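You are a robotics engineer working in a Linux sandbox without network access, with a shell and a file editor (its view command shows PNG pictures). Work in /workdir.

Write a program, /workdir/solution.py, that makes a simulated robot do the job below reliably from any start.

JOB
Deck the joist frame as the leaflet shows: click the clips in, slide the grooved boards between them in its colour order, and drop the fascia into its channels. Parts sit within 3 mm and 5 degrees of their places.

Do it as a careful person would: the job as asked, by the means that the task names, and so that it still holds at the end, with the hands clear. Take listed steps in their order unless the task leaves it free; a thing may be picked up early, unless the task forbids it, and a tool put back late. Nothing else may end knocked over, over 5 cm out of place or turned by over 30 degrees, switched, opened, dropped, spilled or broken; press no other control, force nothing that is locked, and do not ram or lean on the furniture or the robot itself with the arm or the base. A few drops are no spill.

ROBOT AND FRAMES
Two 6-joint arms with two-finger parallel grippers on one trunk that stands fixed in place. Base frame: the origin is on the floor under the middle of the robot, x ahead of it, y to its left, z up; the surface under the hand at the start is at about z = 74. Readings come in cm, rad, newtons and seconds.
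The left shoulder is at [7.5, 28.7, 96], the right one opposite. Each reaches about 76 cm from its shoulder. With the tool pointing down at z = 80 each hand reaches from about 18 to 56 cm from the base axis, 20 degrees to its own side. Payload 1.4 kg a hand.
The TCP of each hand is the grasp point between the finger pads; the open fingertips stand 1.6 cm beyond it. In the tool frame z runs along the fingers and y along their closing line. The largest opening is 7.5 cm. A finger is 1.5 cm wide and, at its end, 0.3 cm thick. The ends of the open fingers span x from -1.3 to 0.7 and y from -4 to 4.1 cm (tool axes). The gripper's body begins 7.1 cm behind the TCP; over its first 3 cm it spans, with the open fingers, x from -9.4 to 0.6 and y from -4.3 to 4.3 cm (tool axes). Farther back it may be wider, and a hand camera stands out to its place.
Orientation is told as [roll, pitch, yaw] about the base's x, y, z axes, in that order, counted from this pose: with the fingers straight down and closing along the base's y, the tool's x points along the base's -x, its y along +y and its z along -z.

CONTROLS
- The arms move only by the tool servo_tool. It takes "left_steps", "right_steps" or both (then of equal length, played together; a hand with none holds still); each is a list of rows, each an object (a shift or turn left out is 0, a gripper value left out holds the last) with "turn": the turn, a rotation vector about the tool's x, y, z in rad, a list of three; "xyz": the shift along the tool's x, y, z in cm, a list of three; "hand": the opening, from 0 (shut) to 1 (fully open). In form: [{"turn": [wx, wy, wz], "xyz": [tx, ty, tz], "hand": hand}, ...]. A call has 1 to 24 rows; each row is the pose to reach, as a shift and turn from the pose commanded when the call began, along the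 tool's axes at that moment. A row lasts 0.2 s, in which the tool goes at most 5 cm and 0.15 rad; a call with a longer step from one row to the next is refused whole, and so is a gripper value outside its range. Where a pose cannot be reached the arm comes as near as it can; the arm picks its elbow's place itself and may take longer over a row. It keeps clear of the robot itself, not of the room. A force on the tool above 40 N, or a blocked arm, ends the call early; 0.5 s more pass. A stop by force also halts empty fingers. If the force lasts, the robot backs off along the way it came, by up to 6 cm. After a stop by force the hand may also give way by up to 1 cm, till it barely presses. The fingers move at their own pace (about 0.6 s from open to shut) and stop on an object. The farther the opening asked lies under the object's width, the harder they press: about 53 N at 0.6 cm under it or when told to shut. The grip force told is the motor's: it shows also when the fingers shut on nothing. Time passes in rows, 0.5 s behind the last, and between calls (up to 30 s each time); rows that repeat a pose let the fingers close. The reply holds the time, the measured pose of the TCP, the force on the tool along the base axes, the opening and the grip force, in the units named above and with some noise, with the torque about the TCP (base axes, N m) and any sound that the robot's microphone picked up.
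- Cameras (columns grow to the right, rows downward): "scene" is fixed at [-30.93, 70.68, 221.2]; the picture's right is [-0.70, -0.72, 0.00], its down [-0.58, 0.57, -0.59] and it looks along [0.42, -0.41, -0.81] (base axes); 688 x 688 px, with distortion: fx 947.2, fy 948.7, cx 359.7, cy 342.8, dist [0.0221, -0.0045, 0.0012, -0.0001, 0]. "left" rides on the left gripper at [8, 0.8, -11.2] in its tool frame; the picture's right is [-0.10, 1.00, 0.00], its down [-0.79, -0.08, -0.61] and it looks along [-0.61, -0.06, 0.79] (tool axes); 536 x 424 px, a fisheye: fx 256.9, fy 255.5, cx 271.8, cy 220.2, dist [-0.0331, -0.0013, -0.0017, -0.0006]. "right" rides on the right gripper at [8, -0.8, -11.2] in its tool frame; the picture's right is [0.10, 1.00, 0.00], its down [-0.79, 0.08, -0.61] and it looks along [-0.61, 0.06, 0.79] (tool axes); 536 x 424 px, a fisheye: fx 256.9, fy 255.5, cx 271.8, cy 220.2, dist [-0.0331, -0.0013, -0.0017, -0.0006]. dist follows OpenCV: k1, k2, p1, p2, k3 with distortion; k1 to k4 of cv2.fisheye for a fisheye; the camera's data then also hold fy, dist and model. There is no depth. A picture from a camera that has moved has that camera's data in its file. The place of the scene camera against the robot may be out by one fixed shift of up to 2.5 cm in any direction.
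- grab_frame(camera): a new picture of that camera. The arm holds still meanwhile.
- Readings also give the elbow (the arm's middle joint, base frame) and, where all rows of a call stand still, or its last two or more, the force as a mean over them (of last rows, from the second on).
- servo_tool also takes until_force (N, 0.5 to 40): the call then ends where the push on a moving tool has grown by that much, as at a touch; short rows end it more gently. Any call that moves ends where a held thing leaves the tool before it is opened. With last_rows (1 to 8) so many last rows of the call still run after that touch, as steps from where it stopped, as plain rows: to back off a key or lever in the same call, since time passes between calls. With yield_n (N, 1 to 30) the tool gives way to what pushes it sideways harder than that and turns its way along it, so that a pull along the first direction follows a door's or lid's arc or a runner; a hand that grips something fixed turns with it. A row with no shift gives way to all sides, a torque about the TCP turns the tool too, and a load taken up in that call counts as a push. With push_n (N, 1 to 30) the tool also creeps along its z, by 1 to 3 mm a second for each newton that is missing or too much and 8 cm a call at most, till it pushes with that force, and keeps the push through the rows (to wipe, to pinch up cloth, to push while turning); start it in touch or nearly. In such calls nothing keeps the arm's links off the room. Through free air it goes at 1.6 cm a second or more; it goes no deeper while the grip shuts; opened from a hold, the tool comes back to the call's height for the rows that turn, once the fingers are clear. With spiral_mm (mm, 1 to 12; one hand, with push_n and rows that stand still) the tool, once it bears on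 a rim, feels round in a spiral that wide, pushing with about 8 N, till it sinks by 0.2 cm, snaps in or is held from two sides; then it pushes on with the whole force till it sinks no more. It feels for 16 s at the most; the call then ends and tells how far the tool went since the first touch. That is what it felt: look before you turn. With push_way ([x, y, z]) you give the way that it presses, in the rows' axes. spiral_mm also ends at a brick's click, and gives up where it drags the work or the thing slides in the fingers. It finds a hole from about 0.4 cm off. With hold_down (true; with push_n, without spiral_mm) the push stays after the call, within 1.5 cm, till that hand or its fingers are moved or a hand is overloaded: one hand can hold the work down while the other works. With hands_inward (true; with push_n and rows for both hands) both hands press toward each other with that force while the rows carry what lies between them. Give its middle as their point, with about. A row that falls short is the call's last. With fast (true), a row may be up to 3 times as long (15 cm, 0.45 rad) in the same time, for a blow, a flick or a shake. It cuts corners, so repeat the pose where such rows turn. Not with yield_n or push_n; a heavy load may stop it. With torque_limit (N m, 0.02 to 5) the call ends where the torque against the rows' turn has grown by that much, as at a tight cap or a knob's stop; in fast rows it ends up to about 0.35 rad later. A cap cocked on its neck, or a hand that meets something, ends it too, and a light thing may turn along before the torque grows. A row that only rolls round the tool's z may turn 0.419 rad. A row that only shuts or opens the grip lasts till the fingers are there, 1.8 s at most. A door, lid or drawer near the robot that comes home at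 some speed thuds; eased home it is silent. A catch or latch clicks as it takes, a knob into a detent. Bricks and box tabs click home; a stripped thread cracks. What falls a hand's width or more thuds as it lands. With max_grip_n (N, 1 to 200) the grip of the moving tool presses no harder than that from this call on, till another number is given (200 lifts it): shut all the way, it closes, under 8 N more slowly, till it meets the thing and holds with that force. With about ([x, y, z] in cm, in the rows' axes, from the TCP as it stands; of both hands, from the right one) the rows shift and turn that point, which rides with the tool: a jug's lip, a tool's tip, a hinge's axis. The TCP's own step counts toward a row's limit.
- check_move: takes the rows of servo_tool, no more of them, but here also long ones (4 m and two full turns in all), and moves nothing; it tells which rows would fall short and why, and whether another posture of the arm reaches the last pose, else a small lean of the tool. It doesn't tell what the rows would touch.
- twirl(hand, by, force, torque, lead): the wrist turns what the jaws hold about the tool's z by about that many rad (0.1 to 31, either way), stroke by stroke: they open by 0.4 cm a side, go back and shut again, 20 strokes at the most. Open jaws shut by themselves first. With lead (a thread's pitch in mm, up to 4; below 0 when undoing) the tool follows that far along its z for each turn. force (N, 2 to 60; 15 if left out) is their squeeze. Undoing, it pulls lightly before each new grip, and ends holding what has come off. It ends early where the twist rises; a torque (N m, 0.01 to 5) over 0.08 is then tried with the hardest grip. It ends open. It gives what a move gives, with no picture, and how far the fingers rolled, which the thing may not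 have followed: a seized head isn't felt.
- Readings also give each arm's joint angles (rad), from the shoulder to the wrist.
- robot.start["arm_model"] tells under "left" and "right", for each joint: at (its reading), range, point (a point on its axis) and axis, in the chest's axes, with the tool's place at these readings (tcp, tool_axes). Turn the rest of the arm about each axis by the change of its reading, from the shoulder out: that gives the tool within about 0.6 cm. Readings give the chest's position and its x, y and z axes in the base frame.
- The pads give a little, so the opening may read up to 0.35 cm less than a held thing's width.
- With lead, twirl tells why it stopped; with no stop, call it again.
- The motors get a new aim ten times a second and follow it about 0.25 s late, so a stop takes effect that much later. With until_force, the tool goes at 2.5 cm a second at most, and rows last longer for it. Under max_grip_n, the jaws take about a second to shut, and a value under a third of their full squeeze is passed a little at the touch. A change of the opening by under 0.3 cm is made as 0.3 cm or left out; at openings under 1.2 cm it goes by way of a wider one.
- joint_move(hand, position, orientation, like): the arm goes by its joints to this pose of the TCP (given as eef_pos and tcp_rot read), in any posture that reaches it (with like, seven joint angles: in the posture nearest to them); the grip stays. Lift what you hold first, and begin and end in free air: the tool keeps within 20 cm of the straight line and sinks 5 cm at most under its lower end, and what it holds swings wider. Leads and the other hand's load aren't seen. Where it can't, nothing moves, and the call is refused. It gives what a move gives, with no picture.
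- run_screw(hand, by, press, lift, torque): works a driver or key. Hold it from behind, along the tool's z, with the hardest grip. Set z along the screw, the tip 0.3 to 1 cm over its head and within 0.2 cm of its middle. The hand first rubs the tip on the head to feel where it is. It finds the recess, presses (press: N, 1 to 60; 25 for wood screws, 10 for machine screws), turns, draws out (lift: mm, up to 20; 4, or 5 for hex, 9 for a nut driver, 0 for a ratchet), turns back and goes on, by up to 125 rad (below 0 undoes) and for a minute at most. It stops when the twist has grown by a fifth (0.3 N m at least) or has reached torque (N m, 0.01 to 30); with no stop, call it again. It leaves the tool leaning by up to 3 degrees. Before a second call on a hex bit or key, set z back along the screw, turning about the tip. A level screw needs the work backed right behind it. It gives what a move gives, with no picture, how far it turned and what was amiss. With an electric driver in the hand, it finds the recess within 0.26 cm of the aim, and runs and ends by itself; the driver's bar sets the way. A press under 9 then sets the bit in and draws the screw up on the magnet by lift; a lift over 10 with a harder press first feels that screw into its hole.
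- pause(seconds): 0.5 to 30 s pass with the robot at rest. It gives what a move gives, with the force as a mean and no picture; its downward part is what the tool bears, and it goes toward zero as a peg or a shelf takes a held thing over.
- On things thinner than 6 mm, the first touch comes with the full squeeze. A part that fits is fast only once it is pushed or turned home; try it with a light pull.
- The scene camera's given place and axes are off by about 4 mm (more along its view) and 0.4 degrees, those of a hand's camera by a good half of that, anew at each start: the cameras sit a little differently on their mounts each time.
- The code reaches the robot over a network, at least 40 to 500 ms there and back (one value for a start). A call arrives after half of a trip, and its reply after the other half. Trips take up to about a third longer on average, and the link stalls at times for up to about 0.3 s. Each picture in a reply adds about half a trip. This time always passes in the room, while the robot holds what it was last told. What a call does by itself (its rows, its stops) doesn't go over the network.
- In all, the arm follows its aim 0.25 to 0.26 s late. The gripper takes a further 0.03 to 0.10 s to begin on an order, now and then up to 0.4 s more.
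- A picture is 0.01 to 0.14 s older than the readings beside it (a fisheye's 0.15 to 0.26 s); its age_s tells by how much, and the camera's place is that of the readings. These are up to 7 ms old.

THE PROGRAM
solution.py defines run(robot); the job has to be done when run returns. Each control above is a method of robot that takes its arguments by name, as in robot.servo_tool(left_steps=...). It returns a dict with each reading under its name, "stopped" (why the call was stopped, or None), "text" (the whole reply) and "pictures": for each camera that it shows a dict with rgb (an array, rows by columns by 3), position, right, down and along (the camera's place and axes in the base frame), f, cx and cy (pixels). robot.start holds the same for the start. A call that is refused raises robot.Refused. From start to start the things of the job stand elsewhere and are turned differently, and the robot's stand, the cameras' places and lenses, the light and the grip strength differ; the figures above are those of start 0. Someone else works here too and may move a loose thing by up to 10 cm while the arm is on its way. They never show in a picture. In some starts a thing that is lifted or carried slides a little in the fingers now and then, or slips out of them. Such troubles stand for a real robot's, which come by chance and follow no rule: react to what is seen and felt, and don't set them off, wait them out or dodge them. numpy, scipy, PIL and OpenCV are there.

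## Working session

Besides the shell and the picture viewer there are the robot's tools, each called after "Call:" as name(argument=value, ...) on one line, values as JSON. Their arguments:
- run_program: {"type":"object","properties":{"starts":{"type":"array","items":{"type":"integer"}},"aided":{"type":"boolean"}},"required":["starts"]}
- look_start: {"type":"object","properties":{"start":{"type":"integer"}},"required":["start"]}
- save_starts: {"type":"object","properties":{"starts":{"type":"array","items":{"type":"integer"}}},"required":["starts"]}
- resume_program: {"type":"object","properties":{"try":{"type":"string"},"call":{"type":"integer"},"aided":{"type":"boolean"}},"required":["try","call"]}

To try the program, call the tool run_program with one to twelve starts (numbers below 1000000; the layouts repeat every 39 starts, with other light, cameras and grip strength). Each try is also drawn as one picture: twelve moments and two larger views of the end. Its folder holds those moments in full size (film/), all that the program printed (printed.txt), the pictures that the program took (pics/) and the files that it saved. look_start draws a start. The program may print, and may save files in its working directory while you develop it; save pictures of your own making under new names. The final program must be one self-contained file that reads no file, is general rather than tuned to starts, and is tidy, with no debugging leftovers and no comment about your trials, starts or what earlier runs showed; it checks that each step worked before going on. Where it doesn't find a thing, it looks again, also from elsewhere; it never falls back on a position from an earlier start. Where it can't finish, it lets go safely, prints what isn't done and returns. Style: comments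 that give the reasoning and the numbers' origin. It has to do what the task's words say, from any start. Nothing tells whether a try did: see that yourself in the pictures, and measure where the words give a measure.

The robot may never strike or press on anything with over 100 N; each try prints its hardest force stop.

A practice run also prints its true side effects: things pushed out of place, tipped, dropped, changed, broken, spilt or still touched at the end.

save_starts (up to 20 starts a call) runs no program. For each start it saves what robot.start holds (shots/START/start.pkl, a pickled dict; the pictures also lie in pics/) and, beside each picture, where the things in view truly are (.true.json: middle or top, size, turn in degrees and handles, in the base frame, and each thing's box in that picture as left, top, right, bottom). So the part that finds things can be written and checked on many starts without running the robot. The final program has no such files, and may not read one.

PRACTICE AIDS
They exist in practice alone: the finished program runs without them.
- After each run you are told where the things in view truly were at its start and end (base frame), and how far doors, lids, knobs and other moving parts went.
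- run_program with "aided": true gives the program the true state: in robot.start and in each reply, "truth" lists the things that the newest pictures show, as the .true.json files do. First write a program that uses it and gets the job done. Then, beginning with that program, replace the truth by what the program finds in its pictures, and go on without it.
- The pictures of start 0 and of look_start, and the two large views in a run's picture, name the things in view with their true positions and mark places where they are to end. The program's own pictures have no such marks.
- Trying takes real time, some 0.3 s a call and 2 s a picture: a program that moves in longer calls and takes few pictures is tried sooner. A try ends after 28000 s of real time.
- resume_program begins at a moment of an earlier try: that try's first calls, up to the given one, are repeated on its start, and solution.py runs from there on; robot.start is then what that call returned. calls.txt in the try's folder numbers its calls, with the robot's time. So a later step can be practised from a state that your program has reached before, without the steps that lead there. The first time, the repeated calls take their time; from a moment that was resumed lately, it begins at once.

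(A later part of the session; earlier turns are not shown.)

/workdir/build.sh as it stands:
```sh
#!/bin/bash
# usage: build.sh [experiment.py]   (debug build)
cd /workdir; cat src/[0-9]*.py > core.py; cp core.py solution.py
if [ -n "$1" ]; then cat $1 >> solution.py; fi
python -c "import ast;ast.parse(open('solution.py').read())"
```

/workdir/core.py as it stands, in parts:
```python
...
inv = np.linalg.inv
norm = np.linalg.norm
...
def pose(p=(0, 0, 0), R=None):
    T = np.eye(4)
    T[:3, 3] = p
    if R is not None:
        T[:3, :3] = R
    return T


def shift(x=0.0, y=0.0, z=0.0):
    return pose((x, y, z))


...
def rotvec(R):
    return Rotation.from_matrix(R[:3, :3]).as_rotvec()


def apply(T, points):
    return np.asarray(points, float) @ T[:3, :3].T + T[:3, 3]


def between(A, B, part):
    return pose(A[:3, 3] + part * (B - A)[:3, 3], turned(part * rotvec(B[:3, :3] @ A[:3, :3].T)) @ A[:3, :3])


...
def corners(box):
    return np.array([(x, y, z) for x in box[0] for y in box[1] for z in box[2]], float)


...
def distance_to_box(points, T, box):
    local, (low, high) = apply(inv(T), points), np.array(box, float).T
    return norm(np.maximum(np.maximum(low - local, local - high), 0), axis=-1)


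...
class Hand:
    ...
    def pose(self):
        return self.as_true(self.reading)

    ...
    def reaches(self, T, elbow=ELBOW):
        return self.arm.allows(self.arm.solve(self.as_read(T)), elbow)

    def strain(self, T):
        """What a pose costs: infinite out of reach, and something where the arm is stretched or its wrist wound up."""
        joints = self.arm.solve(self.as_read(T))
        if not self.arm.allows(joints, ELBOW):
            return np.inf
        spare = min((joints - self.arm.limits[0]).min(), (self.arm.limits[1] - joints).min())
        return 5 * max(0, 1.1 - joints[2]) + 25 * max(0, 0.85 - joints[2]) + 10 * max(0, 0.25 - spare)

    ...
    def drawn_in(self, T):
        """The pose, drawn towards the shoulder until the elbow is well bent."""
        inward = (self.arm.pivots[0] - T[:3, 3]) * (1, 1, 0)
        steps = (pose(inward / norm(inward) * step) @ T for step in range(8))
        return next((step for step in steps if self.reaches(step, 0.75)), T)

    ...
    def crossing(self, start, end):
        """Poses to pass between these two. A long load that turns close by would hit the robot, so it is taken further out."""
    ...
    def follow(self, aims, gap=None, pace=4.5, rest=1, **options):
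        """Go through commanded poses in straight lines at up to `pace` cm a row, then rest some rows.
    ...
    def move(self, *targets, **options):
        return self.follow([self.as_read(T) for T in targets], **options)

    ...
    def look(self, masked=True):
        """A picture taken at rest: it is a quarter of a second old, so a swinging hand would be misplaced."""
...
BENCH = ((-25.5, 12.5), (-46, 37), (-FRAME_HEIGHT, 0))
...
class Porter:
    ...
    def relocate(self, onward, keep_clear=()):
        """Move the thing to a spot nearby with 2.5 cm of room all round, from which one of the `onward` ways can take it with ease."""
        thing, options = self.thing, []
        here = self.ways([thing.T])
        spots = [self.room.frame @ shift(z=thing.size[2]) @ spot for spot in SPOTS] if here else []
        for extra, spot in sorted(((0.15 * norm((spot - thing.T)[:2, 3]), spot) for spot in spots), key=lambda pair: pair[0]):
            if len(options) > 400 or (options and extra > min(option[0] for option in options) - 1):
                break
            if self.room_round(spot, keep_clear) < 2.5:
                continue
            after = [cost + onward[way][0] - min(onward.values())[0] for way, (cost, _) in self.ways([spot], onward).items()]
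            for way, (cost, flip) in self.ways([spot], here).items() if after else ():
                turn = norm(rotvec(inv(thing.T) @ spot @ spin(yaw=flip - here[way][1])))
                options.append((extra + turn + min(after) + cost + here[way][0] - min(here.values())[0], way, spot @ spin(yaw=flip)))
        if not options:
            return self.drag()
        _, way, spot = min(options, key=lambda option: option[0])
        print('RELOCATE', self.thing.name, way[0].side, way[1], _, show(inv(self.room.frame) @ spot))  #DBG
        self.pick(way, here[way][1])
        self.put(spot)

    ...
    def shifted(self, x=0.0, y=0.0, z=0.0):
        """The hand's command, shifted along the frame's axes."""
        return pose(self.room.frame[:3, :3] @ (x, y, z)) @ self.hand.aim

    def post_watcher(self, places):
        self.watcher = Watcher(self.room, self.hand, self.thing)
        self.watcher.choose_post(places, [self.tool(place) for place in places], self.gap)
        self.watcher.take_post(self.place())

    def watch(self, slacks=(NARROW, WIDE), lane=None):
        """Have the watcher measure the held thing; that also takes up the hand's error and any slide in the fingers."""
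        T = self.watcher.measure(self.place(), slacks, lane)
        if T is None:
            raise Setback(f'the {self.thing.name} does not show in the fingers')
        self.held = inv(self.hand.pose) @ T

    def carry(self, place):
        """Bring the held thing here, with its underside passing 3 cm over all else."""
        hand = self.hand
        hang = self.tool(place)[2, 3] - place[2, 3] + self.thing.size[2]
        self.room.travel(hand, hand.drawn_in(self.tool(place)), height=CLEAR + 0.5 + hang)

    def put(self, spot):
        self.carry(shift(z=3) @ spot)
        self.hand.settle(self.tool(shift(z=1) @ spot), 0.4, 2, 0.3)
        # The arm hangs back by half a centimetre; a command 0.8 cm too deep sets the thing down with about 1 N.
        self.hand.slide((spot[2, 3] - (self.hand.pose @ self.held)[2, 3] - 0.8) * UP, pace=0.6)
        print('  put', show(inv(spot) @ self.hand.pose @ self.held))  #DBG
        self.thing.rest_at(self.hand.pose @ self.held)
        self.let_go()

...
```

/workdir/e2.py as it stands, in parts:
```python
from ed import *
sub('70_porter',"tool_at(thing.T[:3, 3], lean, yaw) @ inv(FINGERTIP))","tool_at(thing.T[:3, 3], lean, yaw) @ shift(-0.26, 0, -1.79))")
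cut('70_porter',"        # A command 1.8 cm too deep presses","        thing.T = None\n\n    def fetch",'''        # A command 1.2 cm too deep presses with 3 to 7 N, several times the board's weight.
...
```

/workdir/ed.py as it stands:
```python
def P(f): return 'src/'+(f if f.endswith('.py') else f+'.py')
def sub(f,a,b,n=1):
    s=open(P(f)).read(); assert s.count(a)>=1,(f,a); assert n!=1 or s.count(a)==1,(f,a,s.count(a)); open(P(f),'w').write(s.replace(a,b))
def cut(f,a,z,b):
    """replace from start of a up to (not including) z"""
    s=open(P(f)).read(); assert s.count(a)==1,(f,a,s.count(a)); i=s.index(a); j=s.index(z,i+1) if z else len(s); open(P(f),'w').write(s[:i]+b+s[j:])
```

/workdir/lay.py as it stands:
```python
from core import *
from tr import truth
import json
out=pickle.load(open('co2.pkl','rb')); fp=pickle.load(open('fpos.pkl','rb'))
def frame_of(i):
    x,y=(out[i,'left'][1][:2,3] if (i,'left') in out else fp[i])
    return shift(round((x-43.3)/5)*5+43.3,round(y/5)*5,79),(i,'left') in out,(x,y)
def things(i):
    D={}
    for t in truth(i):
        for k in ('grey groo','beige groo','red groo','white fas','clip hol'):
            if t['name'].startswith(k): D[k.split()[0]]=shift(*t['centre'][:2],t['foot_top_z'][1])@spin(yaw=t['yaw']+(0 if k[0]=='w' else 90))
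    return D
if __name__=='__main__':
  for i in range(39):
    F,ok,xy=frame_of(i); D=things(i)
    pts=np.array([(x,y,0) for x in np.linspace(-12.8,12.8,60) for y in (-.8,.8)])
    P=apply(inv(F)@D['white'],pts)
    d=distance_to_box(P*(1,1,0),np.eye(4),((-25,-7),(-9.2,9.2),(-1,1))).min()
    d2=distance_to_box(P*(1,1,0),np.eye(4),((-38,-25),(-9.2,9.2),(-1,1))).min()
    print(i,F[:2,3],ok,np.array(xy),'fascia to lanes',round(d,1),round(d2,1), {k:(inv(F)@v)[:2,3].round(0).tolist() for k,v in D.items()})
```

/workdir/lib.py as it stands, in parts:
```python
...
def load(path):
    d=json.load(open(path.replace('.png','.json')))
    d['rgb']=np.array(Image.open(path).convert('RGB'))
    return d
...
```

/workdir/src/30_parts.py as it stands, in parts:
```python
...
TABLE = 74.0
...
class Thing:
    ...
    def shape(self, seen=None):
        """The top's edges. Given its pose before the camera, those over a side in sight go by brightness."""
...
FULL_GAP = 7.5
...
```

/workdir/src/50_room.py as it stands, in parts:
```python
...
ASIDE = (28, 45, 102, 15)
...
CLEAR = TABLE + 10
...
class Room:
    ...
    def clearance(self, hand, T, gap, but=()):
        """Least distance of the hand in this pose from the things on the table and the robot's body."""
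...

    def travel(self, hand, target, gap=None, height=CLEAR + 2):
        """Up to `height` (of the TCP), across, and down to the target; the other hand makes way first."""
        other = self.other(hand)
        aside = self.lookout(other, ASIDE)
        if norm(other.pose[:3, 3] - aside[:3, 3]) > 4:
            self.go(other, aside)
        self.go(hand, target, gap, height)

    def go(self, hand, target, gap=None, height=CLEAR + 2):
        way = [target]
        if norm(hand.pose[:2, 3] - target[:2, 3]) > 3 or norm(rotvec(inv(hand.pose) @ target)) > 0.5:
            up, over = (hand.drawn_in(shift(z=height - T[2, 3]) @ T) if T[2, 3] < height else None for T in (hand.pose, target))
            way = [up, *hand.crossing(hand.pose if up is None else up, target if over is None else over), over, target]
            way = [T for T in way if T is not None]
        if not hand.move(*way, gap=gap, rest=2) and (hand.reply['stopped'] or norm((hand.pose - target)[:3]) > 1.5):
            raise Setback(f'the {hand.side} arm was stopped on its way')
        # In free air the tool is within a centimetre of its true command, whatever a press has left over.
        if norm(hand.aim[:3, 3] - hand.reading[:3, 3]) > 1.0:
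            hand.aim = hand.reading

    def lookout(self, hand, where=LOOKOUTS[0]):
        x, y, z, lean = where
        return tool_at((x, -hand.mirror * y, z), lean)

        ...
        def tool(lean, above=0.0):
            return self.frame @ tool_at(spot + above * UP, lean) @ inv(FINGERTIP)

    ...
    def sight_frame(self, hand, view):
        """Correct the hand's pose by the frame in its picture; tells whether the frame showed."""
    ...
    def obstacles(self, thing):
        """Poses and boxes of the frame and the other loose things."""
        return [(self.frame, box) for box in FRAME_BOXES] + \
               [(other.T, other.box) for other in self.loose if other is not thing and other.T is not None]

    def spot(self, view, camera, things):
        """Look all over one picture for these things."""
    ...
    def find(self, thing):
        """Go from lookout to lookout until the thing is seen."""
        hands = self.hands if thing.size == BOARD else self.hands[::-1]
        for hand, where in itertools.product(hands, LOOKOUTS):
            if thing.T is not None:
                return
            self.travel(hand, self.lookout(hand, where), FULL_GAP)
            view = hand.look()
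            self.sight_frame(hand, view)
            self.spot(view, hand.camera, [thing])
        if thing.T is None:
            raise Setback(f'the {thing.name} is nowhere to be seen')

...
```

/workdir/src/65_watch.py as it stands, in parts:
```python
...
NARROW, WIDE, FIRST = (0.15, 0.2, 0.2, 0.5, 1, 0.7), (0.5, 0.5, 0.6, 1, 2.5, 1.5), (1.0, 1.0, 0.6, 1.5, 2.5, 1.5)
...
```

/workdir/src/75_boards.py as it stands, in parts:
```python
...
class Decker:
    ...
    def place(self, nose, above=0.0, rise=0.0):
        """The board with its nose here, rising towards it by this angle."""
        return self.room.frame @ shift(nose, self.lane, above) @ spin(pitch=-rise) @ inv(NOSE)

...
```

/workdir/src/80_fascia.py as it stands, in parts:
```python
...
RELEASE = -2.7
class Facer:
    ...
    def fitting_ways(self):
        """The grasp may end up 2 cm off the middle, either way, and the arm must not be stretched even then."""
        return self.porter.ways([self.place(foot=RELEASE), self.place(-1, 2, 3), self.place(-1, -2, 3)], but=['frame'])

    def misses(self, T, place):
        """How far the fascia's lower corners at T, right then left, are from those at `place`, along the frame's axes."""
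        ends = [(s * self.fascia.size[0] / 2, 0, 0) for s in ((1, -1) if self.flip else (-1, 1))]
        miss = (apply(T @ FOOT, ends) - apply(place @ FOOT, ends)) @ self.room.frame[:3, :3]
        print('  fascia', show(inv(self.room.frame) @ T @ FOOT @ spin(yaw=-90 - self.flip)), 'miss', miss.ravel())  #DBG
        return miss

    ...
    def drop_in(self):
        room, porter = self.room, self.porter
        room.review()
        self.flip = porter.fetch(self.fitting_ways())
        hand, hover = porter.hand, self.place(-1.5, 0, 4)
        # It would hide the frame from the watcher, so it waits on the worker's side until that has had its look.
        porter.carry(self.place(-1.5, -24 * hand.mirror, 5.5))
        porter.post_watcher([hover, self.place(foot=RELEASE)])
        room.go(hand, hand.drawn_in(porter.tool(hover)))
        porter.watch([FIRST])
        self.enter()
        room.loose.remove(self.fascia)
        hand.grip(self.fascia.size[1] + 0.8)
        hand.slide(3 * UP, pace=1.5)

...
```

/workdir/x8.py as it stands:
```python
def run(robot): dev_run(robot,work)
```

```bash
cd /workdir && cat src/75_boards.py
```

```text
# ---------------------------------------------------------------------------
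# Boards
# ---------------------------------------------------------------------------

LANES = (6.4, 0.0, -6.4)
NOSE = shift(BOARD[0] / 2, 0, -BOARD[2])  # amid the lower edge of a board's leading end
# Where a board's nose is (frame x): before the near joist, before the far one, safely on that, and at its clips' wings.
NOSE_NEAR, NOSE_FAR, NOSE_LEDGE, NOSE_FED = -7.3, 2.0, 3.35, 3.7
GRASPED = 15.5  # held this far behind its nose, it gets there while the fingers are still short of the other boards
BOARD_GRASPS = [(abs(lean - 22) / 10, grasp(GRASPED - BOARD[0] / 2, 2.0, lean)) for lean in range(0, 50, 5)]
# Nearer its middle a board is easier to get at, but it must then be put down and taken anew.
SPARE_GRASPS = [(2, grasp(behind, 2.0, lean)) for behind in (3.5, 0) for lean in (0, 15, 30, 45)]
NEAR_WINGS = -JOIST_X - 1.3
# Forward and sideways, row by row. The arm gives about 1 cm for 3 N, so a nose that is held up bears
# on the clips lightly enough to slide while it is swept twice across the 6 mm in which they catch it.
WRIGGLE = [(0.05 * row, 0.8 * np.sin(row * np.pi / 4)) for row in range(1, 17)] + [(1.2, 0), (1.6, 0), (1.7, 0)]
PUSH_GAP = 3.4  # both fingers bear on the board's end, between its grooves


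def pushing(lean):
    """Tool pose, from the top edge of a board's tail, at which the fingers touch it with their tips 1.7 cm deep."""
    tool = tool_at((0, 0, -1.7), lean) @ inv(FINGERTIP)
    knuckle, root = apply(tool, FINGER_OUTLINES[1][0][1:] * np.array([1, 0, 1]))
    return shift(-max(knuckle[0], np.interp(0, (knuckle[2], root[2]), (knuckle[0], root[0])))) @ tool


class Decker:
    """Feeds a board into its lane and pushes it against the back stop."""

    def __init__(self, room, board, lane):
        self.room, self.board, self.lane = room, board, lane
        self.porter = Porter(room, board, BOARD_GRASPS + SPARE_GRASPS)

    def place(self, nose, above=0.0, rise=0.0):
        """The board with its nose here, rising towards it by this angle."""
        return self.room.frame @ shift(nose, self.lane, above) @ spin(pitch=-rise) @ inv(NOSE)

    def pusher(self, lean, short, above=0.0):
        """Tool pose that touches the tail of the board while that is this far short of home."""
        return self.place(STOP_X - BOARD[0] - short, above) @ shift(BOARD[0] / 2) @ pushing(lean)

    def pushing_leans(self, hand):
        """What each lean costs. At 40 degrees the fingers' front edges stand upright; with less they press down on the tail."""
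        costs, fed = {}, STOP_X - NOSE_FED
        for lean in range(0, 50, 5):
            poses = [self.pusher(lean, fed + 2, 4), self.pusher(lean, fed + 1), self.pusher(lean, -1.5)]
            if all(hand.reaches(T, 0.7) and self.room.clearance(hand, T, PUSH_GAP, ['frame']) > 0.8 for T in poses):
                costs[lean] = hand.strain(poses[-1]) + abs(lean - 35) / 10
        return costs

    def feeding_ways(self):
        """The ways to feed the board in, each with the cost of pushing it home with the same hand."""
        pushes = {hand: min(self.pushing_leans(hand).values(), default=np.inf) for hand in self.room.hands}
        among = [(hand, k) for hand in self.room.hands for k in range(len(BOARD_GRASPS)) if pushes[hand] < np.inf]
        ways = self.porter.ways([self.place(NOSE_NEAR), self.place(NOSE_FED)], among, (0,), ['frame'])
        fed = {way: self.place(NOSE_FED + 1, 3) @ BOARD_GRASPS[way[1]][1] for way in ways}
        return {way: (cost + pushes[way[0]], flip) for way, (cost, flip) in ways.items() if way[0].reaches(fed[way], 0.7)}

    def nose(self, back=0.0):
        """The held board's nose, or a point this far back from it: along the lane, off its middle and over the joists."""
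        T = inv(self.room.frame @ shift(y=self.lane)) @ self.porter.place() @ NOSE @ shift(-back)
        if not back: print('  nose', show(T))  #DBG
        return T[:3, 3]

    def pivoted(self, T, R):
        """A command turned by R (frame axes) about the lane's middle on the near joist."""
        pivot = self.room.frame @ shift(-JOIST_X - 1, self.lane)
        return pivot @ R @ inv(pivot) @ T

    def line_up(self):
        porter, hand = self.porter, self.porter.hand
        for _ in range(3):
            hand.settle(porter.tool(self.place(NOSE_NEAR, 0.6)), 0.15, 2, 0.15, 0.012, porter.held @ NOSE)
            porter.watch()
            if np.all(np.abs(self.nose() - (NOSE_NEAR, 0, 0.6)) < (0.3, 0.2, 0.25)):
                break

    def advance(self, nose):
        """Slide on to here, 3 cm at a time; tells whether it went. It slides so lightly that a hand that lags is held up."""
        for _ in range(4):
            start = self.nose()[0]
            step = min(nose - start, 3)
            if step < 0.8:
                break
            self.porter.hand.follow([self.porter.shifted(step)], pace=1)
            if self.nose()[0] - start < step / 2 - 0.4:
                return False
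        return True

    def enter_near(self, aim_off):
        """The joist stands 6 mm proud of the clips: up to their wings, down onto that ledge, and wriggle in."""
        porter, hand = self.porter, self.porter.hand
        touch, down = NEAR_WINGS + 0.15 - self.nose()[0], self.nose()[2] + 0.6
        hand.follow([porter.shifted(touch), porter.shifted(touch, 0, -down)], pace=0.6)
        porter.watch()
        if not -0.5 < self.nose()[2] < 0.7:  # it has missed the ledge, or hangs on the wings
            return False
        # The wings pass 2 mm over the grooves' lower lips, so the nose must bear on the ledge. It is turned down
        # for that, since a tail that is pressed under the joist's level would lever the clips out.
        nose, tail = (self.nose(back)[2] for back in (0, GRASPED))
        dip = np.degrees(np.clip((nose - tail) / GRASPED, 0, 0.04)) + 0.5
        middle = porter.place() @ NOSE @ shift(-GRASPED)
        start = shift(z=-np.clip(1.5 * tail, -0.4, 0.7)) @ middle @ spin(pitch=dip) @ inv(middle) @ hand.aim
        aside = aim_off - self.nose()[1]
        hand.send([start] * 2 + [pose(self.room.frame[:3, :3] @ (x, y + aside, 0)) @ start for x, y in WRIGGLE])
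        return self.nose()[0] > NEAR_WINGS + 1.1 and self.advance(NOSE_FAR)

    def steer(self, rise):
        """Turn the board along its lane, rising by this angle; tells whether it is between the near clips at all."""
        porter, hand = self.porter, self.porter.hand
        for _ in range(3):
            porter.watch(lane=self.lane)
            # Higher, it rides on top of the wings; further back, it has slid in the fingers instead.
            if self.nose()[2] > 1.2 or self.nose()[0] < NOSE_FAR - 4.5:
                return False
            miss = pose(R=(spin(pitch=-rise) @ inv(porter.place()) @ self.room.frame)[:3, :3])
            print('  miss', show(miss))  #DBG
            if norm(rotvec(miss)[1:]) < 0.015:
                break
            hand.follow([self.pivoted(hand.aim, miss)], pace=0.3)
        return True

    def reach_ledge(self):
        """Bring the nose over the far joist's edge, raised by half of the angle at which the near clips would bind."""
        if not self.steer(1.8):
            return False
        for _ in range(2):
            if self.nose()[0] < NOSE_LEDGE:
                self.porter.hand.follow([self.porter.shifted(NOSE_FED + 0.3 - self.nose()[0])], pace=0.6)
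                self.porter.watch(lane=self.lane)
        if self.nose()[0] < NOSE_LEDGE: print('! ledge missed', self.nose())  #DBG
        return True

    def thread(self, aim_off):
        """One go at getting the nose through the near clips and onto the far joist; tells whether it worked."""
        porter, hand = self.porter, self.porter.hand
        self.line_up()
        outside, through = porter.shifted(-0.5), False
        try:
            through = self.enter_near(aim_off) and self.reach_ledge() and 'pop' not in hand.sounds
        finally:
            # Straight back first: lifted in its lane, the board would lever the clips out.
            # A pull bends the wrist and raises the nose until it binds, so that is turned down beforehand.
            if hand.load and not through:
                print('! back out', self.board.name, self.nose())  #DBG
                back = porter.shifted(self.room.frame[:3, 0] @ (outside - hand.aim)[:3, 3] - 0.5) @ inv(hand.aim)
                dipped = self.pivoted(hand.aim, spin(pitch=2 * (self.nose()[0] > -JOIST_X)))
                hand.follow([dipped, back @ dipped, outside], pace=1)
        if 'pop' in hand.sounds:
            raise Setback('a clip has come unclicked')
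        return through

    def release(self):
        """A hand that trails its command would jump on opening and swing the board, so the command first comes back to it."""
        porter, hand = self.porter, self.porter.hand
        self.room.laid[self.lane] = STOP_X - self.nose()[0]
        hand.slide((hand.reading - hand.aim)[:3, 3] * (0.5, 0.7, 0), pace=1, rest=0)
        hand.grip(BOARD[1] + 0.6)
        hand.follow([porter.shifted(-2, 0, 4.5 + (hand.reading - hand.aim)[2, 3])], gap=porter.gap, pace=1.5)

    def feed(self):
        room, porter = self.room, self.porter
        porter.fetch(self.feeding_ways())
        hand, hover = porter.hand, self.place(NOSE_NEAR - 2, 3)
        porter.carry(hover)
        view = hand.look()
        view.blocks = [(inv(hand.mount) @ porter.held, [grown(self.board.box, 0.5)])]
        room.sight_frame(hand, view)
        porter.post_watcher([hover, self.place(NOSE_FED)])
        porter.watch([FIRST])
        # The watcher may be 3 mm out along its line of sight, and is so each time; after a miss, aim off by that.
        if not any(self.thread(aim_off) for aim_off in (0, 0.35, -0.35, 0, 0.6, -0.6, 0)):
            raise Setback(f'the {self.board.name} does not go between the clips')
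        room.loose.remove(self.board)
        self.release()

    def sight_laid(self):
        """Measure the board in its lane: notes how far it is from home, and gives its pose."""
        room = self.room
        slacks = [(0.4, 0.06, 0.06, 0.2, 0.2, 0.3), (2, 0.1, 0.1, 1, 1, 1.5)]
        T = self.porter.watcher.measure(self.place(STOP_X - room.laid[self.lane]), slacks, self.lane)
        if T is None:
            raise Setback(f'the {self.board.name} does not show in its lane')
        print('  laid', show(inv(room.frame @ shift(y=self.lane)) @ T @ NOSE))  #DBG
        room.laid[self.lane] = STOP_X - (inv(room.frame) @ T @ NOSE)[0, 3]
        return T

    def guide_in(self, lying):
        """Take a caught board anew, by the very end of its tail, and wriggle its nose between the far clips."""
        porter, hand = self.porter, self.porter.hand
        tool = porter.tool(lying @ shift(-0.6))
        hand.move(shift(z=3.5) @ tool, gap=porter.gap)
        hand.settle(tool, 0.15, 3, 0.25)
        hand.grip(0)
        if abs(hand.gap - BOARD[1]) > 0.6:
            return porter.let_go()
        porter.held = inv(hand.pose) @ lying
        try:
            if self.nose()[0] < NOSE_LEDGE:
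                self.reach_ledge()
            self.steer(0)
            touch = NOSE_FED - self.nose()[0]
            hand.send([porter.shifted(touch + x, 0.7 * y) for x, y in WRIGGLE])
        finally:
            self.release()

    def push_home(self):
        """Let go, the board lies flat and turns freely, so the far clips' tapered fins can centre its nose."""
        room, porter, hand = self.room, self.porter, self.porter.hand
        leans = self.pushing_leans(hand)
        tool = functools.partial(self.pusher, min(leans, key=leans.get, default=35))

        def short():
            return (inv(room.frame) @ (tool(0) - hand.pose))[0, 3]

        entered, pushes, caught = STOP_X - JOIST_X, 0, False  # how short of home it is once its nose is past the tapers
        for _ in range(8):
            room.go(hand, tool(room.laid[self.lane] + 2, 4), PUSH_GAP, height=0)
            lying = self.sight_laid()
            astray = abs((inv(room.frame) @ lying @ NOSE)[1, 3] - self.lane)
            # Wood against wood, the watcher may be 4 mm out; a board that looks that near after two pushes is home as well.
            if pushes and room.laid[self.lane] < (HOME if pushes == 1 else 0.55):
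                room.laid[self.lane] = 0
                return
            if pushes or caught: print('! push again', room.laid[self.lane])  #DBG
            # The fins' tips catch a nose that is 3 mm off the middle.
            if room.laid[self.lane] > entered + 0.7 and (caught or astray > 0.22):
                print('! guide in', room.laid[self.lane], astray)  #DBG
                self.guide_in(lying)
                caught = False
                continue
            hand.settle(tool(room.laid[self.lane] + 1.0), 0.3, 2, 0.3)
            caught = room.laid[self.lane] > entered
            if caught:
                hand.follow([porter.shifted(short() - room.laid[self.lane] + 2.5, 0, 0.15)], pace=0.35)
                caught = short() > entered
            if not caught:
                # A command 1.5 cm beyond the stop presses with about 4 N; a second push is twice as hard.
                hand.slide((tool(-3 if pushes else -1.5) - hand.pose)[:3, 3], pace=0.8)
                pushes += 1
            room.laid[self.lane] = np.clip(short(), 0, room.laid[self.lane])
            hand.move(tool(room.laid[self.lane] + 1.0), pace=3, rest=0)
        raise Setback(f'the {self.board.name} stops short of the back stop')

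    def reclick(self):
        """A pop tells that one of the lane's clips has let go, but not which; a push does the others no harm."""
        room, hand = self.room, self.porter.hand
        if hand and 'pop' in hand.sounds:
            for x, y in SLOTS:
                if abs(y - self.lane) < BOARD[1]:
                    # The fingertips are nearly as wide as the gap between two boards, so they keep to its open side.
                    aside = sum(0.15 * np.sign(y - lane) for lane in room.laid if abs(y - lane) < BOARD[1])
                    room.tamp(np.array([x, y + aside, CLIP_TOP + 0.1]), 22)
            hand.sounds.clear()

    def lay(self):
        self.reclick()
        if self.lane not in self.room.laid:
            self.room.review()
            Facer(self.room).clear_strip()
            self.feed()
        else:
            self.room.withdraw()
            self.porter.watcher.take_post()
        self.push_home()
        self.reclick()
```

```bash
cd /workdir && grep -n -E "fascia|Setback|^!|FETCH|joint 6" runs/039_start70/trace.txt | tail -70 | cut -c1-190
```

```text
351:! rim
365:! rim
466:   review fascia [1.]
471:RELOCATE fascia right 3 0.9470250615659319 [-15.  -24.    2.5] [  0.   0. 120.]
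477:   fascia 0.94/145 moved [ 1.14  0.33 -0.48] [ 0.47  1.17 -0.16]
483:   fascia 0.80/147 moved [ 1.38 -0.01 -0.39] [-0.42  1.51  0.13]
495:FETCH grey board left 0 (2.2, 0) (np.float64(6.76249331547744), 0)
508:Setback: the grey board has been moved.
509:! 442.1 434.9 the grey board has been moved
518:   review fascia [1.]
523:FETCH grey board left 0 (2.2, 0) (np.float64(6.841278903502524), 0)
618:   review fascia [1.]
622:FETCH beige board left 0 (2.2, 0) (np.float64(6.512462220586653), 0)
717:   review fascia [1.]
720:FETCH red board left 0 (2.2, 0) (np.float64(6.6745154334389385), 0)
815:   review fascia [1.]
817:FETCH fascia left 3 (0.0, 180) (0.0, 180)
822:   fascia 0.96/113 moved [ 1.87 -0.11 -1.84] [ 3.65 -1.82 -0.31]
827:   fascia 0.82/145 moved [ 1.3   0.2  -0.04] [ 0.34  2.2  -0.14]
834:   fascia 0.83/147 moved [ 1.6  -0.   -0.01] [ 0.13  2.56 -0.05]
854:  fascia [-9.94 -0.32  2.02] [-0.28  0.04 -0.25] miss [-0.2  -0.32  0.06 -0.09 -0.32 -0.06]
860:  fascia [-9.75 -0.07  2.04] [-0.06 -0.13  0.13] miss [ 0.08 -0.07  0.01  0.02 -0.07 -0.01]
869:  fascia [-9.62 -0.13 -0.32] [-0.17 -0.04  0.13] miss [ 0.11 -0.13  0.22  0.05 -0.13  0.15]
875:  fascia [-9.22  0.79 -1.84] [ 3.5   0.14 -0.  ] miss [0.18 0.81 0.08 0.18 0.77 1.64]
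885:  fascia [-9.76 -0.17  2.06] [-0.42 -0.26  0.24] miss [ 0.1  -0.17  0.09 -0.01 -0.18 -0.09]
894:  fascia [-9.75  0.14 -0.24] [-0.27 -0.02  0.44] miss [ 0.05  0.14  0.32 -0.15  0.14  0.19]
900:  fascia [-9.24  0.41 -1.85] [3.85 0.27 0.03] miss [ 0.16  0.44 -0.01  0.15  0.38  1.71]
910:  fascia [-9.79 -0.21  1.99] [-0.54 -0.03 -0.24] miss [-0.05 -0.21  0.12  0.06 -0.21 -0.12]
919:  fascia [-9.63  0.04 -0.41] [-0.42 -0.03 -0.15] miss [ 0.04  0.04  0.18  0.11  0.04 -0.01]
925:  fascia [-9.23  0.31 -1.79] [3.62 0.24 0.13] miss [0.2  0.33 0.1  0.14 0.28 1.72]
935:  fascia [-9.7  -0.13  1.91] [-0.16 -0.35 -0.06] miss [ 0.08 -0.13  0.04  0.11 -0.13 -0.04]
944:  fascia [-9.78  0.05 -0.39] [-0.44  0.05 -0.08] miss [-0.1   0.05  0.21 -0.07  0.05  0.01]
950:  fascia [-9.26  0.22 -1.81] [ 3.57  0.19 -0.21] miss [0.09 0.24 0.09 0.19 0.19 1.69]
960:  fascia [-9.9  -0.06  1.72] [ 0.08 -0.04  0.02] miss [-0.09 -0.06 -0.02 -0.1  -0.06  0.02]
969:  fascia [-9.64 -0.03 -0.39] [-0.26 -0.47  0.23] miss [ 0.11 -0.03  0.17  0.   -0.03  0.06]
975:  fascia [-9.28  0.27 -1.87] [ 3.99  0.07 -0.23] miss [ 0.06  0.3  -0.06  0.17  0.24  1.73]
980:Setback: the fascia does not enter its channels.
981:! 823.5 719.5 the fascia does not enter its channels
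997:   review fascia [1. 1.]
999:FETCH fascia left 3 (np.float64(0.10917917697776502), 0) (0.0, 0)
1004:   fascia 0.79/121 moved [-1.31  1.51  0.05] [-0.11  0.27 -0.16]
1010:   fascia 0.76/131 moved [-1.77 -0.09  0.77] [-0.3  -0.38  0.36]
1022:   l t=882.4 n=11 at [32.49 18.23 90.73] lag [0.08 8.23 0.34] F [-0.9  0.9 -2.7] gap 1.56/58  ['left hand out of reach, approached as far as the arm can: row 6 (row 6: joint 6 at its en
1023:Setback: the left arm was stopped on its way.
1024:! 884.0 880.2 the left arm was stopped on its way
1041:   review fascia [1.   0.88]
1043:FETCH fascia left 3 (np.float64(0.09642145946172576), 0) (0.0, 180)
1048:   fascia 1.00/122 moved [ 1.09 -0.08 -2.01] [ 3.16 -1.2  -0.46]
1054:   fascia 0.76/142 moved [0.36 0.2  0.04] [-0.52  2.31 -0.1 ]
1073:  fascia [-9.86 -0.28  2.02] [-0.34 -0.07 -0.59] miss [-0.2  -0.28  0.08  0.07 -0.28 -0.08]
1079:  fascia [-9.76 -0.11  2.05] [-0.44 -0.04 -0.03] miss [ 0.03 -0.11  0.1   0.05 -0.11 -0.1 ]
1088:  fascia [-9.7  -0.1  -0.34] [-0.35  0.23  0.03] miss [ 0.   -0.1   0.24 -0.01 -0.1   0.08]
1094:  fascia [-9.23  0.83 -1.83] [3.25 0.27 0.06] miss [0.18 0.86 0.14 0.16 0.81 1.6 ]
1104:  fascia [-10.14  -0.09   1.76] [0.05 0.34 0.01] miss [-0.34 -0.09 -0.01 -0.34 -0.09  0.01]
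1109:  fascia [-9.93  0.04  1.89] [0.15 0.22 0.29] miss [-0.06  0.04 -0.03 -0.19  0.04  0.03]
1118:  fascia [-9.73  0.13 -0.37] [-0.35 -0.12  0.2 ] miss [ 0.01  0.13  0.2  -0.07  0.13  0.05]
1124:  fascia [-9.28  0.55 -1.94] [ 3.64 -0.36 -0.17] miss [ 0.09  0.58 -0.05  0.15  0.52  1.57]
1134:  fascia [-10.05  -0.     1.81] [0.   0.34 0.15] miss [-0.22 -0.   -0.   -0.28 -0.    0.  ]
1140:  fascia [-9.81 -0.1   2.08] [-0.02 -0.17  0.1 ] miss [ 0.01 -0.1   0.01 -0.04 -0.1  -0.01]
1149:  fascia [-9.67  0.16 -0.45] [-0.29 -0.32  0.1 ] miss [ 0.05  0.16  0.11  0.01  0.16 -0.02]
1155:  fascia [-9.27  0.37 -1.8 ] [ 3.03 -0.22  0.03] miss [0.14 0.39 0.22 0.12 0.35 1.57]
1165:  fascia [-10.    -0.05   1.92] [ 0.23 -0.06  0.37] miss [-0.11 -0.05 -0.05 -0.28 -0.05  0.05]
1170:  fascia [-9.94  0.03  1.94] [ 0.13 -0.14 -0.11] miss [-0.17  0.03 -0.03 -0.12  0.03  0.03]
1179:  fascia [-9.68  0.16 -0.4 ] [ 0.07 -0.01  0.03] miss [0.03 0.16 0.09 0.01 0.16 0.12]
1185:  fascia [-9.29  0.23 -1.94] [ 3.46  0.11 -0.13] miss [ 0.08  0.25 -0.01  0.14  0.2   1.53]
1194:  fascia [-9.79 -0.21  2.12] [ 0.19 -0.28  0.01] miss [ 0.01 -0.21 -0.04  0.01 -0.21  0.04]
1203:  fascia [-9.74  0.16 -0.31] [-0.03 -0.2   0.24] miss [ 0.01  0.16  0.2  -0.1   0.16  0.18]
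1209:  fascia [-9.34 -0.2  -2.58] [-1.28  0.5   0.13] miss [ 0.09 -0.19  0.41  0.02 -0.2  -0.16]
1215:  fascia [-9.22 -0.2  -5.21] [ 0.16 -1.6   0.06] miss [ 0.19 -0.2  -0.25  0.16 -0.2  -0.18]
1219:! []
```

```bash
cd /workdir && cp -r src src_039b && cat > e4.py <<'E'
from ed import *
cut('50_room','    def travel(self, hand, target','        if not hand.move(*way','''    def travel(self, hand, target, gap=None, **options):
        """Like go, but the other hand makes way first."""
        other = self.other(hand)
        aside = self.lookout(other, ASIDE)
        if norm(other.pose[:3, 3] - aside[:3, 3]) > 4:
            self.go(other, aside)
        self.go(hand, target, gap, **options)

    def way(self, hand, target, height):
        """Poses that lead up to `height` (of the TCP), across, and down to the target."""
        if norm(hand.pose[:2, 3] - target[:2, 3]) < 3 and norm(rotvec(inv(hand.pose) @ target)) < 0.5:
            return [target]
        up, over = (hand.drawn_in(shift(z=height - T[2, 3]) @ T) if T[2, 3] < height else None for T in (hand.pose, target))
        way = [up, *hand.crossing(hand.pose if up is None else up, target if over is None else over), over, target]
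        return [T for T in way if T is not None]

    def go(self, hand, target, gap=None, height=CLEAR + 2, pace=4.5):
''')
sub('50_room','if not hand.move(*way, gap=gap, rest=2) and (hand.reply[\'stopped\'] or norm((hand.pose - target)[:3]) > 1.5):',
 'arrived = hand.move(*self.way(hand, target, height), gap=gap, pace=pace, rest=2)\n        if not arrived and (hand.reply[\'stopped\'] or norm((hand.pose - target)[:3]) > 1.5):')
sub('50_room','''            self.travel(hand, self.lookout(hand, where), FULL_GAP)
            view = hand.look()
            self.sight_frame(hand, view)
            self.spot(view, hand.camera, [thing])
''','''            if hand.reaches(self.lookout(hand, where)):
                self.travel(hand, self.lookout(hand, where), FULL_GAP)
                view = hand.look()
                self.sight_frame(hand, view)
                self.spot(view, hand.camera, [thing])
''')
cut('70_porter','    def carry(self, place):','    def put(self','''    def spare(self, tool):
        """How far the hand and its load are from all else with the tool in this pose."""
        room, thing = self.room, self.thing
        underside = apply(tool @ self.held @ shift(z=-thing.size[2]), thing.shape().points)
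        return min(room.clearance(self.hand, tool, self.gap), *(distance_to_box(underside, T, box).min() for T, box in room.obstacles(thing)))

    def carry(self, place):
        """Bring the held thing here slowly and as low as it can go, so that it would not fall far if it slipped.

        Its far end may be 2 cm from where the readings put it, so it passes all else by 3.5 cm where it can.
        """
        room, hand = self.room, self.hand
        target = hand.drawn_in(self.tool(place))
        hang = self.tool(place)[2, 3] - place[2, 3] + self.thing.size[2]
        heights, spares = TABLE + hang + np.array([3, 6, 8.5, 10.5]), []
        for height in heights:
            way = [hand.pose, *room.way(hand, target, height)]
            spares.append(min(self.spare(between(a, b, part)) for a, b in zip(way, way[1:]) for part in np.arange(1, 13) / 12))
        height = heights[np.argmax(np.array(spares) > min(3.5, max(spares)) - 0.1)]
        print('CARRY', self.thing.name, round(height - TABLE - hang, 1), np.array(spares))  #DBG
        room.travel(hand, target, height=height, pace=2.2)

''')
sub('80_fascia','''must not be stretched even then."""
''','''must not be stretched even then."""
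        self.flip = 0
''')
sub('80_fascia','''                porter.watch()
                # A corner on''','''                porter.watch()
                right, left = self.misses(porter.place(), self.place())[:, 2]
                if abs(right - left) > 1:  # one end is in; pushed to the back of its channel, it lets the other in too
                    way = np.sign(right - left)
                    hand.follow([porter.shifted(0.2, 1.6 * way), porter.shifted(0, 0.6 * way, -0.4)], pace=0.3)
                    porter.watch()
                # A corner on''')
sub('80_fascia','''        porter.carry(self.place(-1.5, -24 * hand.mirror, 5.5))
''','''        waits = [self.place(-x, -24 * hand.mirror, foot) for foot in (-2, 1) for x in (6, 9, 12)]
        waits = [wait for wait in waits if hand.strain(porter.tool(wait)) < 1.5 and porter.spare(porter.tool(wait)) > 3.5]
        porter.carry(waits[0] if waits else self.place(-1.5, -24 * hand.mirror, 5.5))
''')
sub('80_fascia','''        room.go(hand, hand.drawn_in(porter.tool(hover)))
''','''        porter.carry(hover, watched=True)
''')
sub('70_porter','def carry(self, place):','def carry(self, place, watched=False):')
sub('70_porter','        room.travel(hand, target, height=height, pace=2.2)\n','        (room.go if watched else room.travel)(hand, target, height=height, pace=2.2)\n')
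E
python e4.py && ./build.sh x8.py && grep -n "travel(" src/*.py | cut -c1-170; cat runs/039_start85/printed.txt | head -30; python - <<'E'
import json,glob
for f in glob.glob('shots/4/*/*.true.json')+glob.glob('shots/4/*.true.json'):
    for t in (json.load(open(f)) if 1 else []):
        print(t if isinstance(t,str) else {k:t[k] for k in t if k!='box'})
    break
E
```

```text
src/50_room.py:52:    def travel(self, hand, target, gap=None, **options):
src/50_room.py:99:        self.travel(hand, tool(lean, 3), 0)
src/50_room.py:160:                    self.travel(hand, self.lookout(hand, where))
src/50_room.py:251:                self.travel(hand, self.lookout(hand, where), FULL_GAP)
src/60_clips.py:98:        room.travel(hand, hand.drawn_in(clip_grasp(place(), lean, 5 if kind == 'seat' else 4)), CLIP_GAP)
src/60_clips.py:142:        room.travel(hand, hand.drawn_in(self.slot_pose(slot) @ shift(z=4.5) @ inv(self.held)), height=CLEAR + 4)
src/60_clips.py:190:            self.room.travel(self.hand, shift(z=4) @ self.origin, height=CLEAR + 4)
src/70_porter.py:105:        room.travel(hand, shift(z=3) @ thing.T @ tool, DRAG_GAP)
src/70_porter.py:133:        room.travel(hand, hand.drawn_in(shift(z=astride + 4) @ thing.T @ tool), self.gap)
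! 174.7 192.0 the right arm does not reach that far
! rim
! rim
! rim
! 687.6 ['heard: thud']
! 671.5 687.6 what the right hand held has slipped out
! 692.4 ['heard: thud, thud']
! 747.6 726.9 the fascia is nowhere to be seen
! 758.2 776.8 the right arm was stopped on its way
! 785.9 804.6 the right arm was stopped on its way
! 814.1 832.8 the right arm was stopped on its way
! 842.2 860.8 the right arm was stopped on its way
! ['the grey board']
 134 pics 814s
time_s
things
```

```bash
cd /workdir && cat > e4.py <<'E'
from ed import *
cut('70_porter','        heights, spares = TABLE','        (room.go if watched','''        ends = [(T, self.spare(T)) for T in (hand.pose, target)]

        def free(T):
            return self.spare(T) > min(3.5, *(spare - 0.2 + 0.4 * norm((T - end)[:3, 3]) for end, spare in ends))

        for height in TABLE + hang + np.array([3, 6, 8.5, 10.5]):
            way = [hand.pose, *room.way(hand, target, height)]
            if all(free(between(a, b, part)) for a, b in zip(way, way[1:]) for part in np.arange(1, 13) / 12):
                break
        print('CARRY', self.thing.name, round(height - TABLE - hang, 1))  #DBG
''')
cut('80_fascia','        waits = [self.place(-x','        porter.watch([FIRST])','''        lows = [[self.place(-x, y, foot) for y in (-24 * hand.mirror, 0)] for foot in (-2, 1) for x in (6, 9, 12)]
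        lows = [way for way in lows if all(hand.strain(T) < 1.5 and porter.spare(T) > 3.4 for T in map(porter.tool, way))]
        wait, *onward = lows[0] if lows else [self.place(-1.5, -24 * hand.mirror, 5.5)]
        porter.carry(wait)
        porter.post_watcher([hover, self.place(foot=RELEASE)])
        for place in onward + [hover]:
            porter.carry(place, watched=True)
''')
E
python e4.py && ./build.sh x8.py; python - <<'E'
import json,glob
for f in glob.glob('shots/4/*/*.true.json')+glob.glob('shots/4/*.true.json'):
    for t in json.load(open(f))['things']:
        print({k:t[k] for k in t if k!='box'})
    break
E
cat plan.py | head -50
```

```text
{'name': 'grey grooved board', 'centre': [55.1, 32.5, 75.2], 'size': [5.6, 17.0, 2.5], 'yaw': -78.0, 'tilt': 0, 'foot_top_z': [74.0, 76.5]}
{'name': 'beige grooved board', 'centre': [64.8, 42.7, 75.2], 'size': [5.6, 17.0, 2.5], 'yaw': -98.0, 'tilt': 0, 'foot_top_z': [74.0, 76.5]}
{'name': 'red grooved board', 'centre': [35.0, 32.4, 75.2], 'size': [5.6, 17.0, 2.5], 'yaw': -1.0, 'tilt': 0, 'foot_top_z': [74.0, 76.5]}
{'name': 'white fascia board', 'centre': [27.4, -7.6, 77.7], 'size': [25.6, 1.6, 7.5], 'yaw': -90.0, 'tilt': 0, 'foot_top_z': [74.0, 81.5]}
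{'name': 'black deck clip', 'centre': [49.3, -16.4, 76.6], 'size': [1.9, 2.6, 3.7], 'yaw': -79.0, 'tilt': 0, 'foot_top_z': [74.8, 78.4]}
{'name': 'black deck clip', 'centre': [50.1, -20.2, 76.6], 'size': [1.9, 2.6, 3.7], 'yaw': -79.0, 'tilt': 0, 'foot_top_z': [74.8, 78.4]}
{'name': 'black deck clip', 'centre': [50.8, -23.9, 76.6], 'size': [1.9, 2.6, 3.7], 'yaw': -79.0, 'tilt': 0, 'foot_top_z': [74.8, 78.4]}
{'name': 'black deck clip', 'centre': [51.6, -27.6, 76.6], 'size': [1.9, 2.6, 3.7], 'yaw': -79.0, 'tilt': 0, 'foot_top_z': [74.8, 78.4]}
{'name': 'black deck clip', 'centre': [54.2, -15.5, 76.6], 'size': [1.9, 2.6, 3.7], 'yaw': -79.0, 'tilt': 0, 'foot_top_z': [74.8, 78.4]}
{'name': 'black deck clip', 'centre': [55.0, -19.2, 76.6], 'size': [1.9, 2.6, 3.7], 'yaw': -79.0, 'tilt': 0, 'foot_top_z': [74.8, 78.4]}
{'name': 'black deck clip', 'centre': [55.7, -22.9, 76.6], 'size': [1.9, 2.6, 3.7], 'yaw': -79.0, 'tilt': 0, 'foot_top_z': [74.8, 78.4]}
{'name': 'black deck clip', 'centre': [56.5, -26.6, 76.6], 'size': [1.9, 2.6, 3.7], 'yaw': -79.0, 'tilt': 0, 'foot_top_z': [74.8, 78.4]}
{'name': 'folded blue t-shirt', 'centre': [44.7, -55.2, 77.1], 'size': [21.5, 24.4, 2.1], 'yaw': -89.0, 'tilt': 0, 'foot_top_z': [75.9, 78.3]}
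{'name': 'folded blue t-shirt', 'centre': [45.0, -54.8, 75.0], 'size': [21.5, 24.4, 2.1], 'yaw': -91.0, 'tilt': 0, 'foot_top_z': [73.8, 76.2]}
from lay import *
import core,time,sys
class R:
    def __init__(s,i): s.start=pickle.load(open(f'shots/{i}/start.pkl','rb'))
def mkroom(i):
    room=Room(R(i)); room.frame=frame_of(i)[0] if i!=38 else shift(53.3,0,79); D=things(i)
    for k,t in dict(grey=room.grey,beige=room.beige,red=room.red,white=room.fascia,clip=room.holder).items(): t.T=D.get(k)
    return room
def lean(T): return round(np.degrees(np.arccos(-T[2,2])))
def fake(p,out):
    def pick(way,flip): out.append(f'{way[0].side[0]}{lean(p.grasps[way[1]][1])}/{way[1]}')
    def put(spot): out.append(f'->{(inv(p.room.frame)@spot)[:2,3].round()}@{heading(spot):.0f}'); p.thing.T=spot
    p.pick,p.put=pick,put
if __name__=='__main__':
  import io,contextlib
  for i in range(39):
    room=mkroom(i); out=[]; t0=time.time()
    with contextlib.redirect_stdout(io.StringIO()):
      try:
        F=Porter(room,room.fascia,FASCIA_GRASPS); fake(F,out)
        goal=Facer(room).fitting_ways(); out.append(f'[{len(goal)}]')
        if distance_to_box(apply(room.fascia.T,room.fascia.shape().points),room.frame,FEED_STRIP).min()<2: out.append('F:'); F.relocate(goal,[FEED_STRIP])
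        for b,l in zip((room.grey,room.beige,room.red),LANES):
            d=Decker(room,b,l); fake(d.porter,out); out.append('|'); d.porter.fetch(d.feeding_ways()); b.T=None
        out.append('| F'); F.fetch(goal)
      except Setback as e: out.append(str(e))
    print(i,room.frame[:2,3],' '.join(out),f'{time.time()-t0:.0f}s')
```

```bash
cd /workdir && cat > e4.py <<'E'
from ed import *
sub('70_porter','''        for extra, spot in sorted(((0.15 * norm((spot - thing.T)[:2, 3]), spot) for spot in spots), key=lambda pair: pair[0]):
''','''
        def effort(spot):  # the way there, and how near the table's front edge it would come if it fell over
            brink = apply(inv(self.room.frame) @ spot, corners(thing.box))[:, 0].min() - BENCH[0][0]
            return 0.15 * norm((spot - thing.T)[:2, 3]) + 0.4 * max(0, thing.size[2] - 1 - brink)

        for extra, spot in sorted(((effort(spot), spot) for spot in spots), key=lambda pair: pair[0]):
''')
E
python e4.py && ./build.sh x8.py; for f in runs/0[23]*_start*/trace.txt; do awk -v f=$f '/^(FETCH|RELOCATE|HOP)/{w=$1" "$2} /^! .*slipped out/{print f, w}' $f; done | sed 's/runs.//;s/.trace.txt//' | tr '\n' ';'
```

```text
020_start3 FETCH fascia;023_start21 FETCH beige;031_start12 RELOCATE grey;031_start4 FETCH beige;036_start47 RELOCATE fascia;037_start57 FETCH fascia;037_start66 FETCH fascia;038_start10 HOP ('slot',;038_start10 FETCH beige;038_start18 FETCH beige;038_start9 FETCH grey;039_start78 FETCH beige;039_start78 FETCH red;039_start78 FETCH fascia;039_start80 RELOCATE fascia;039_start85 RELOCATE fascia;
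```

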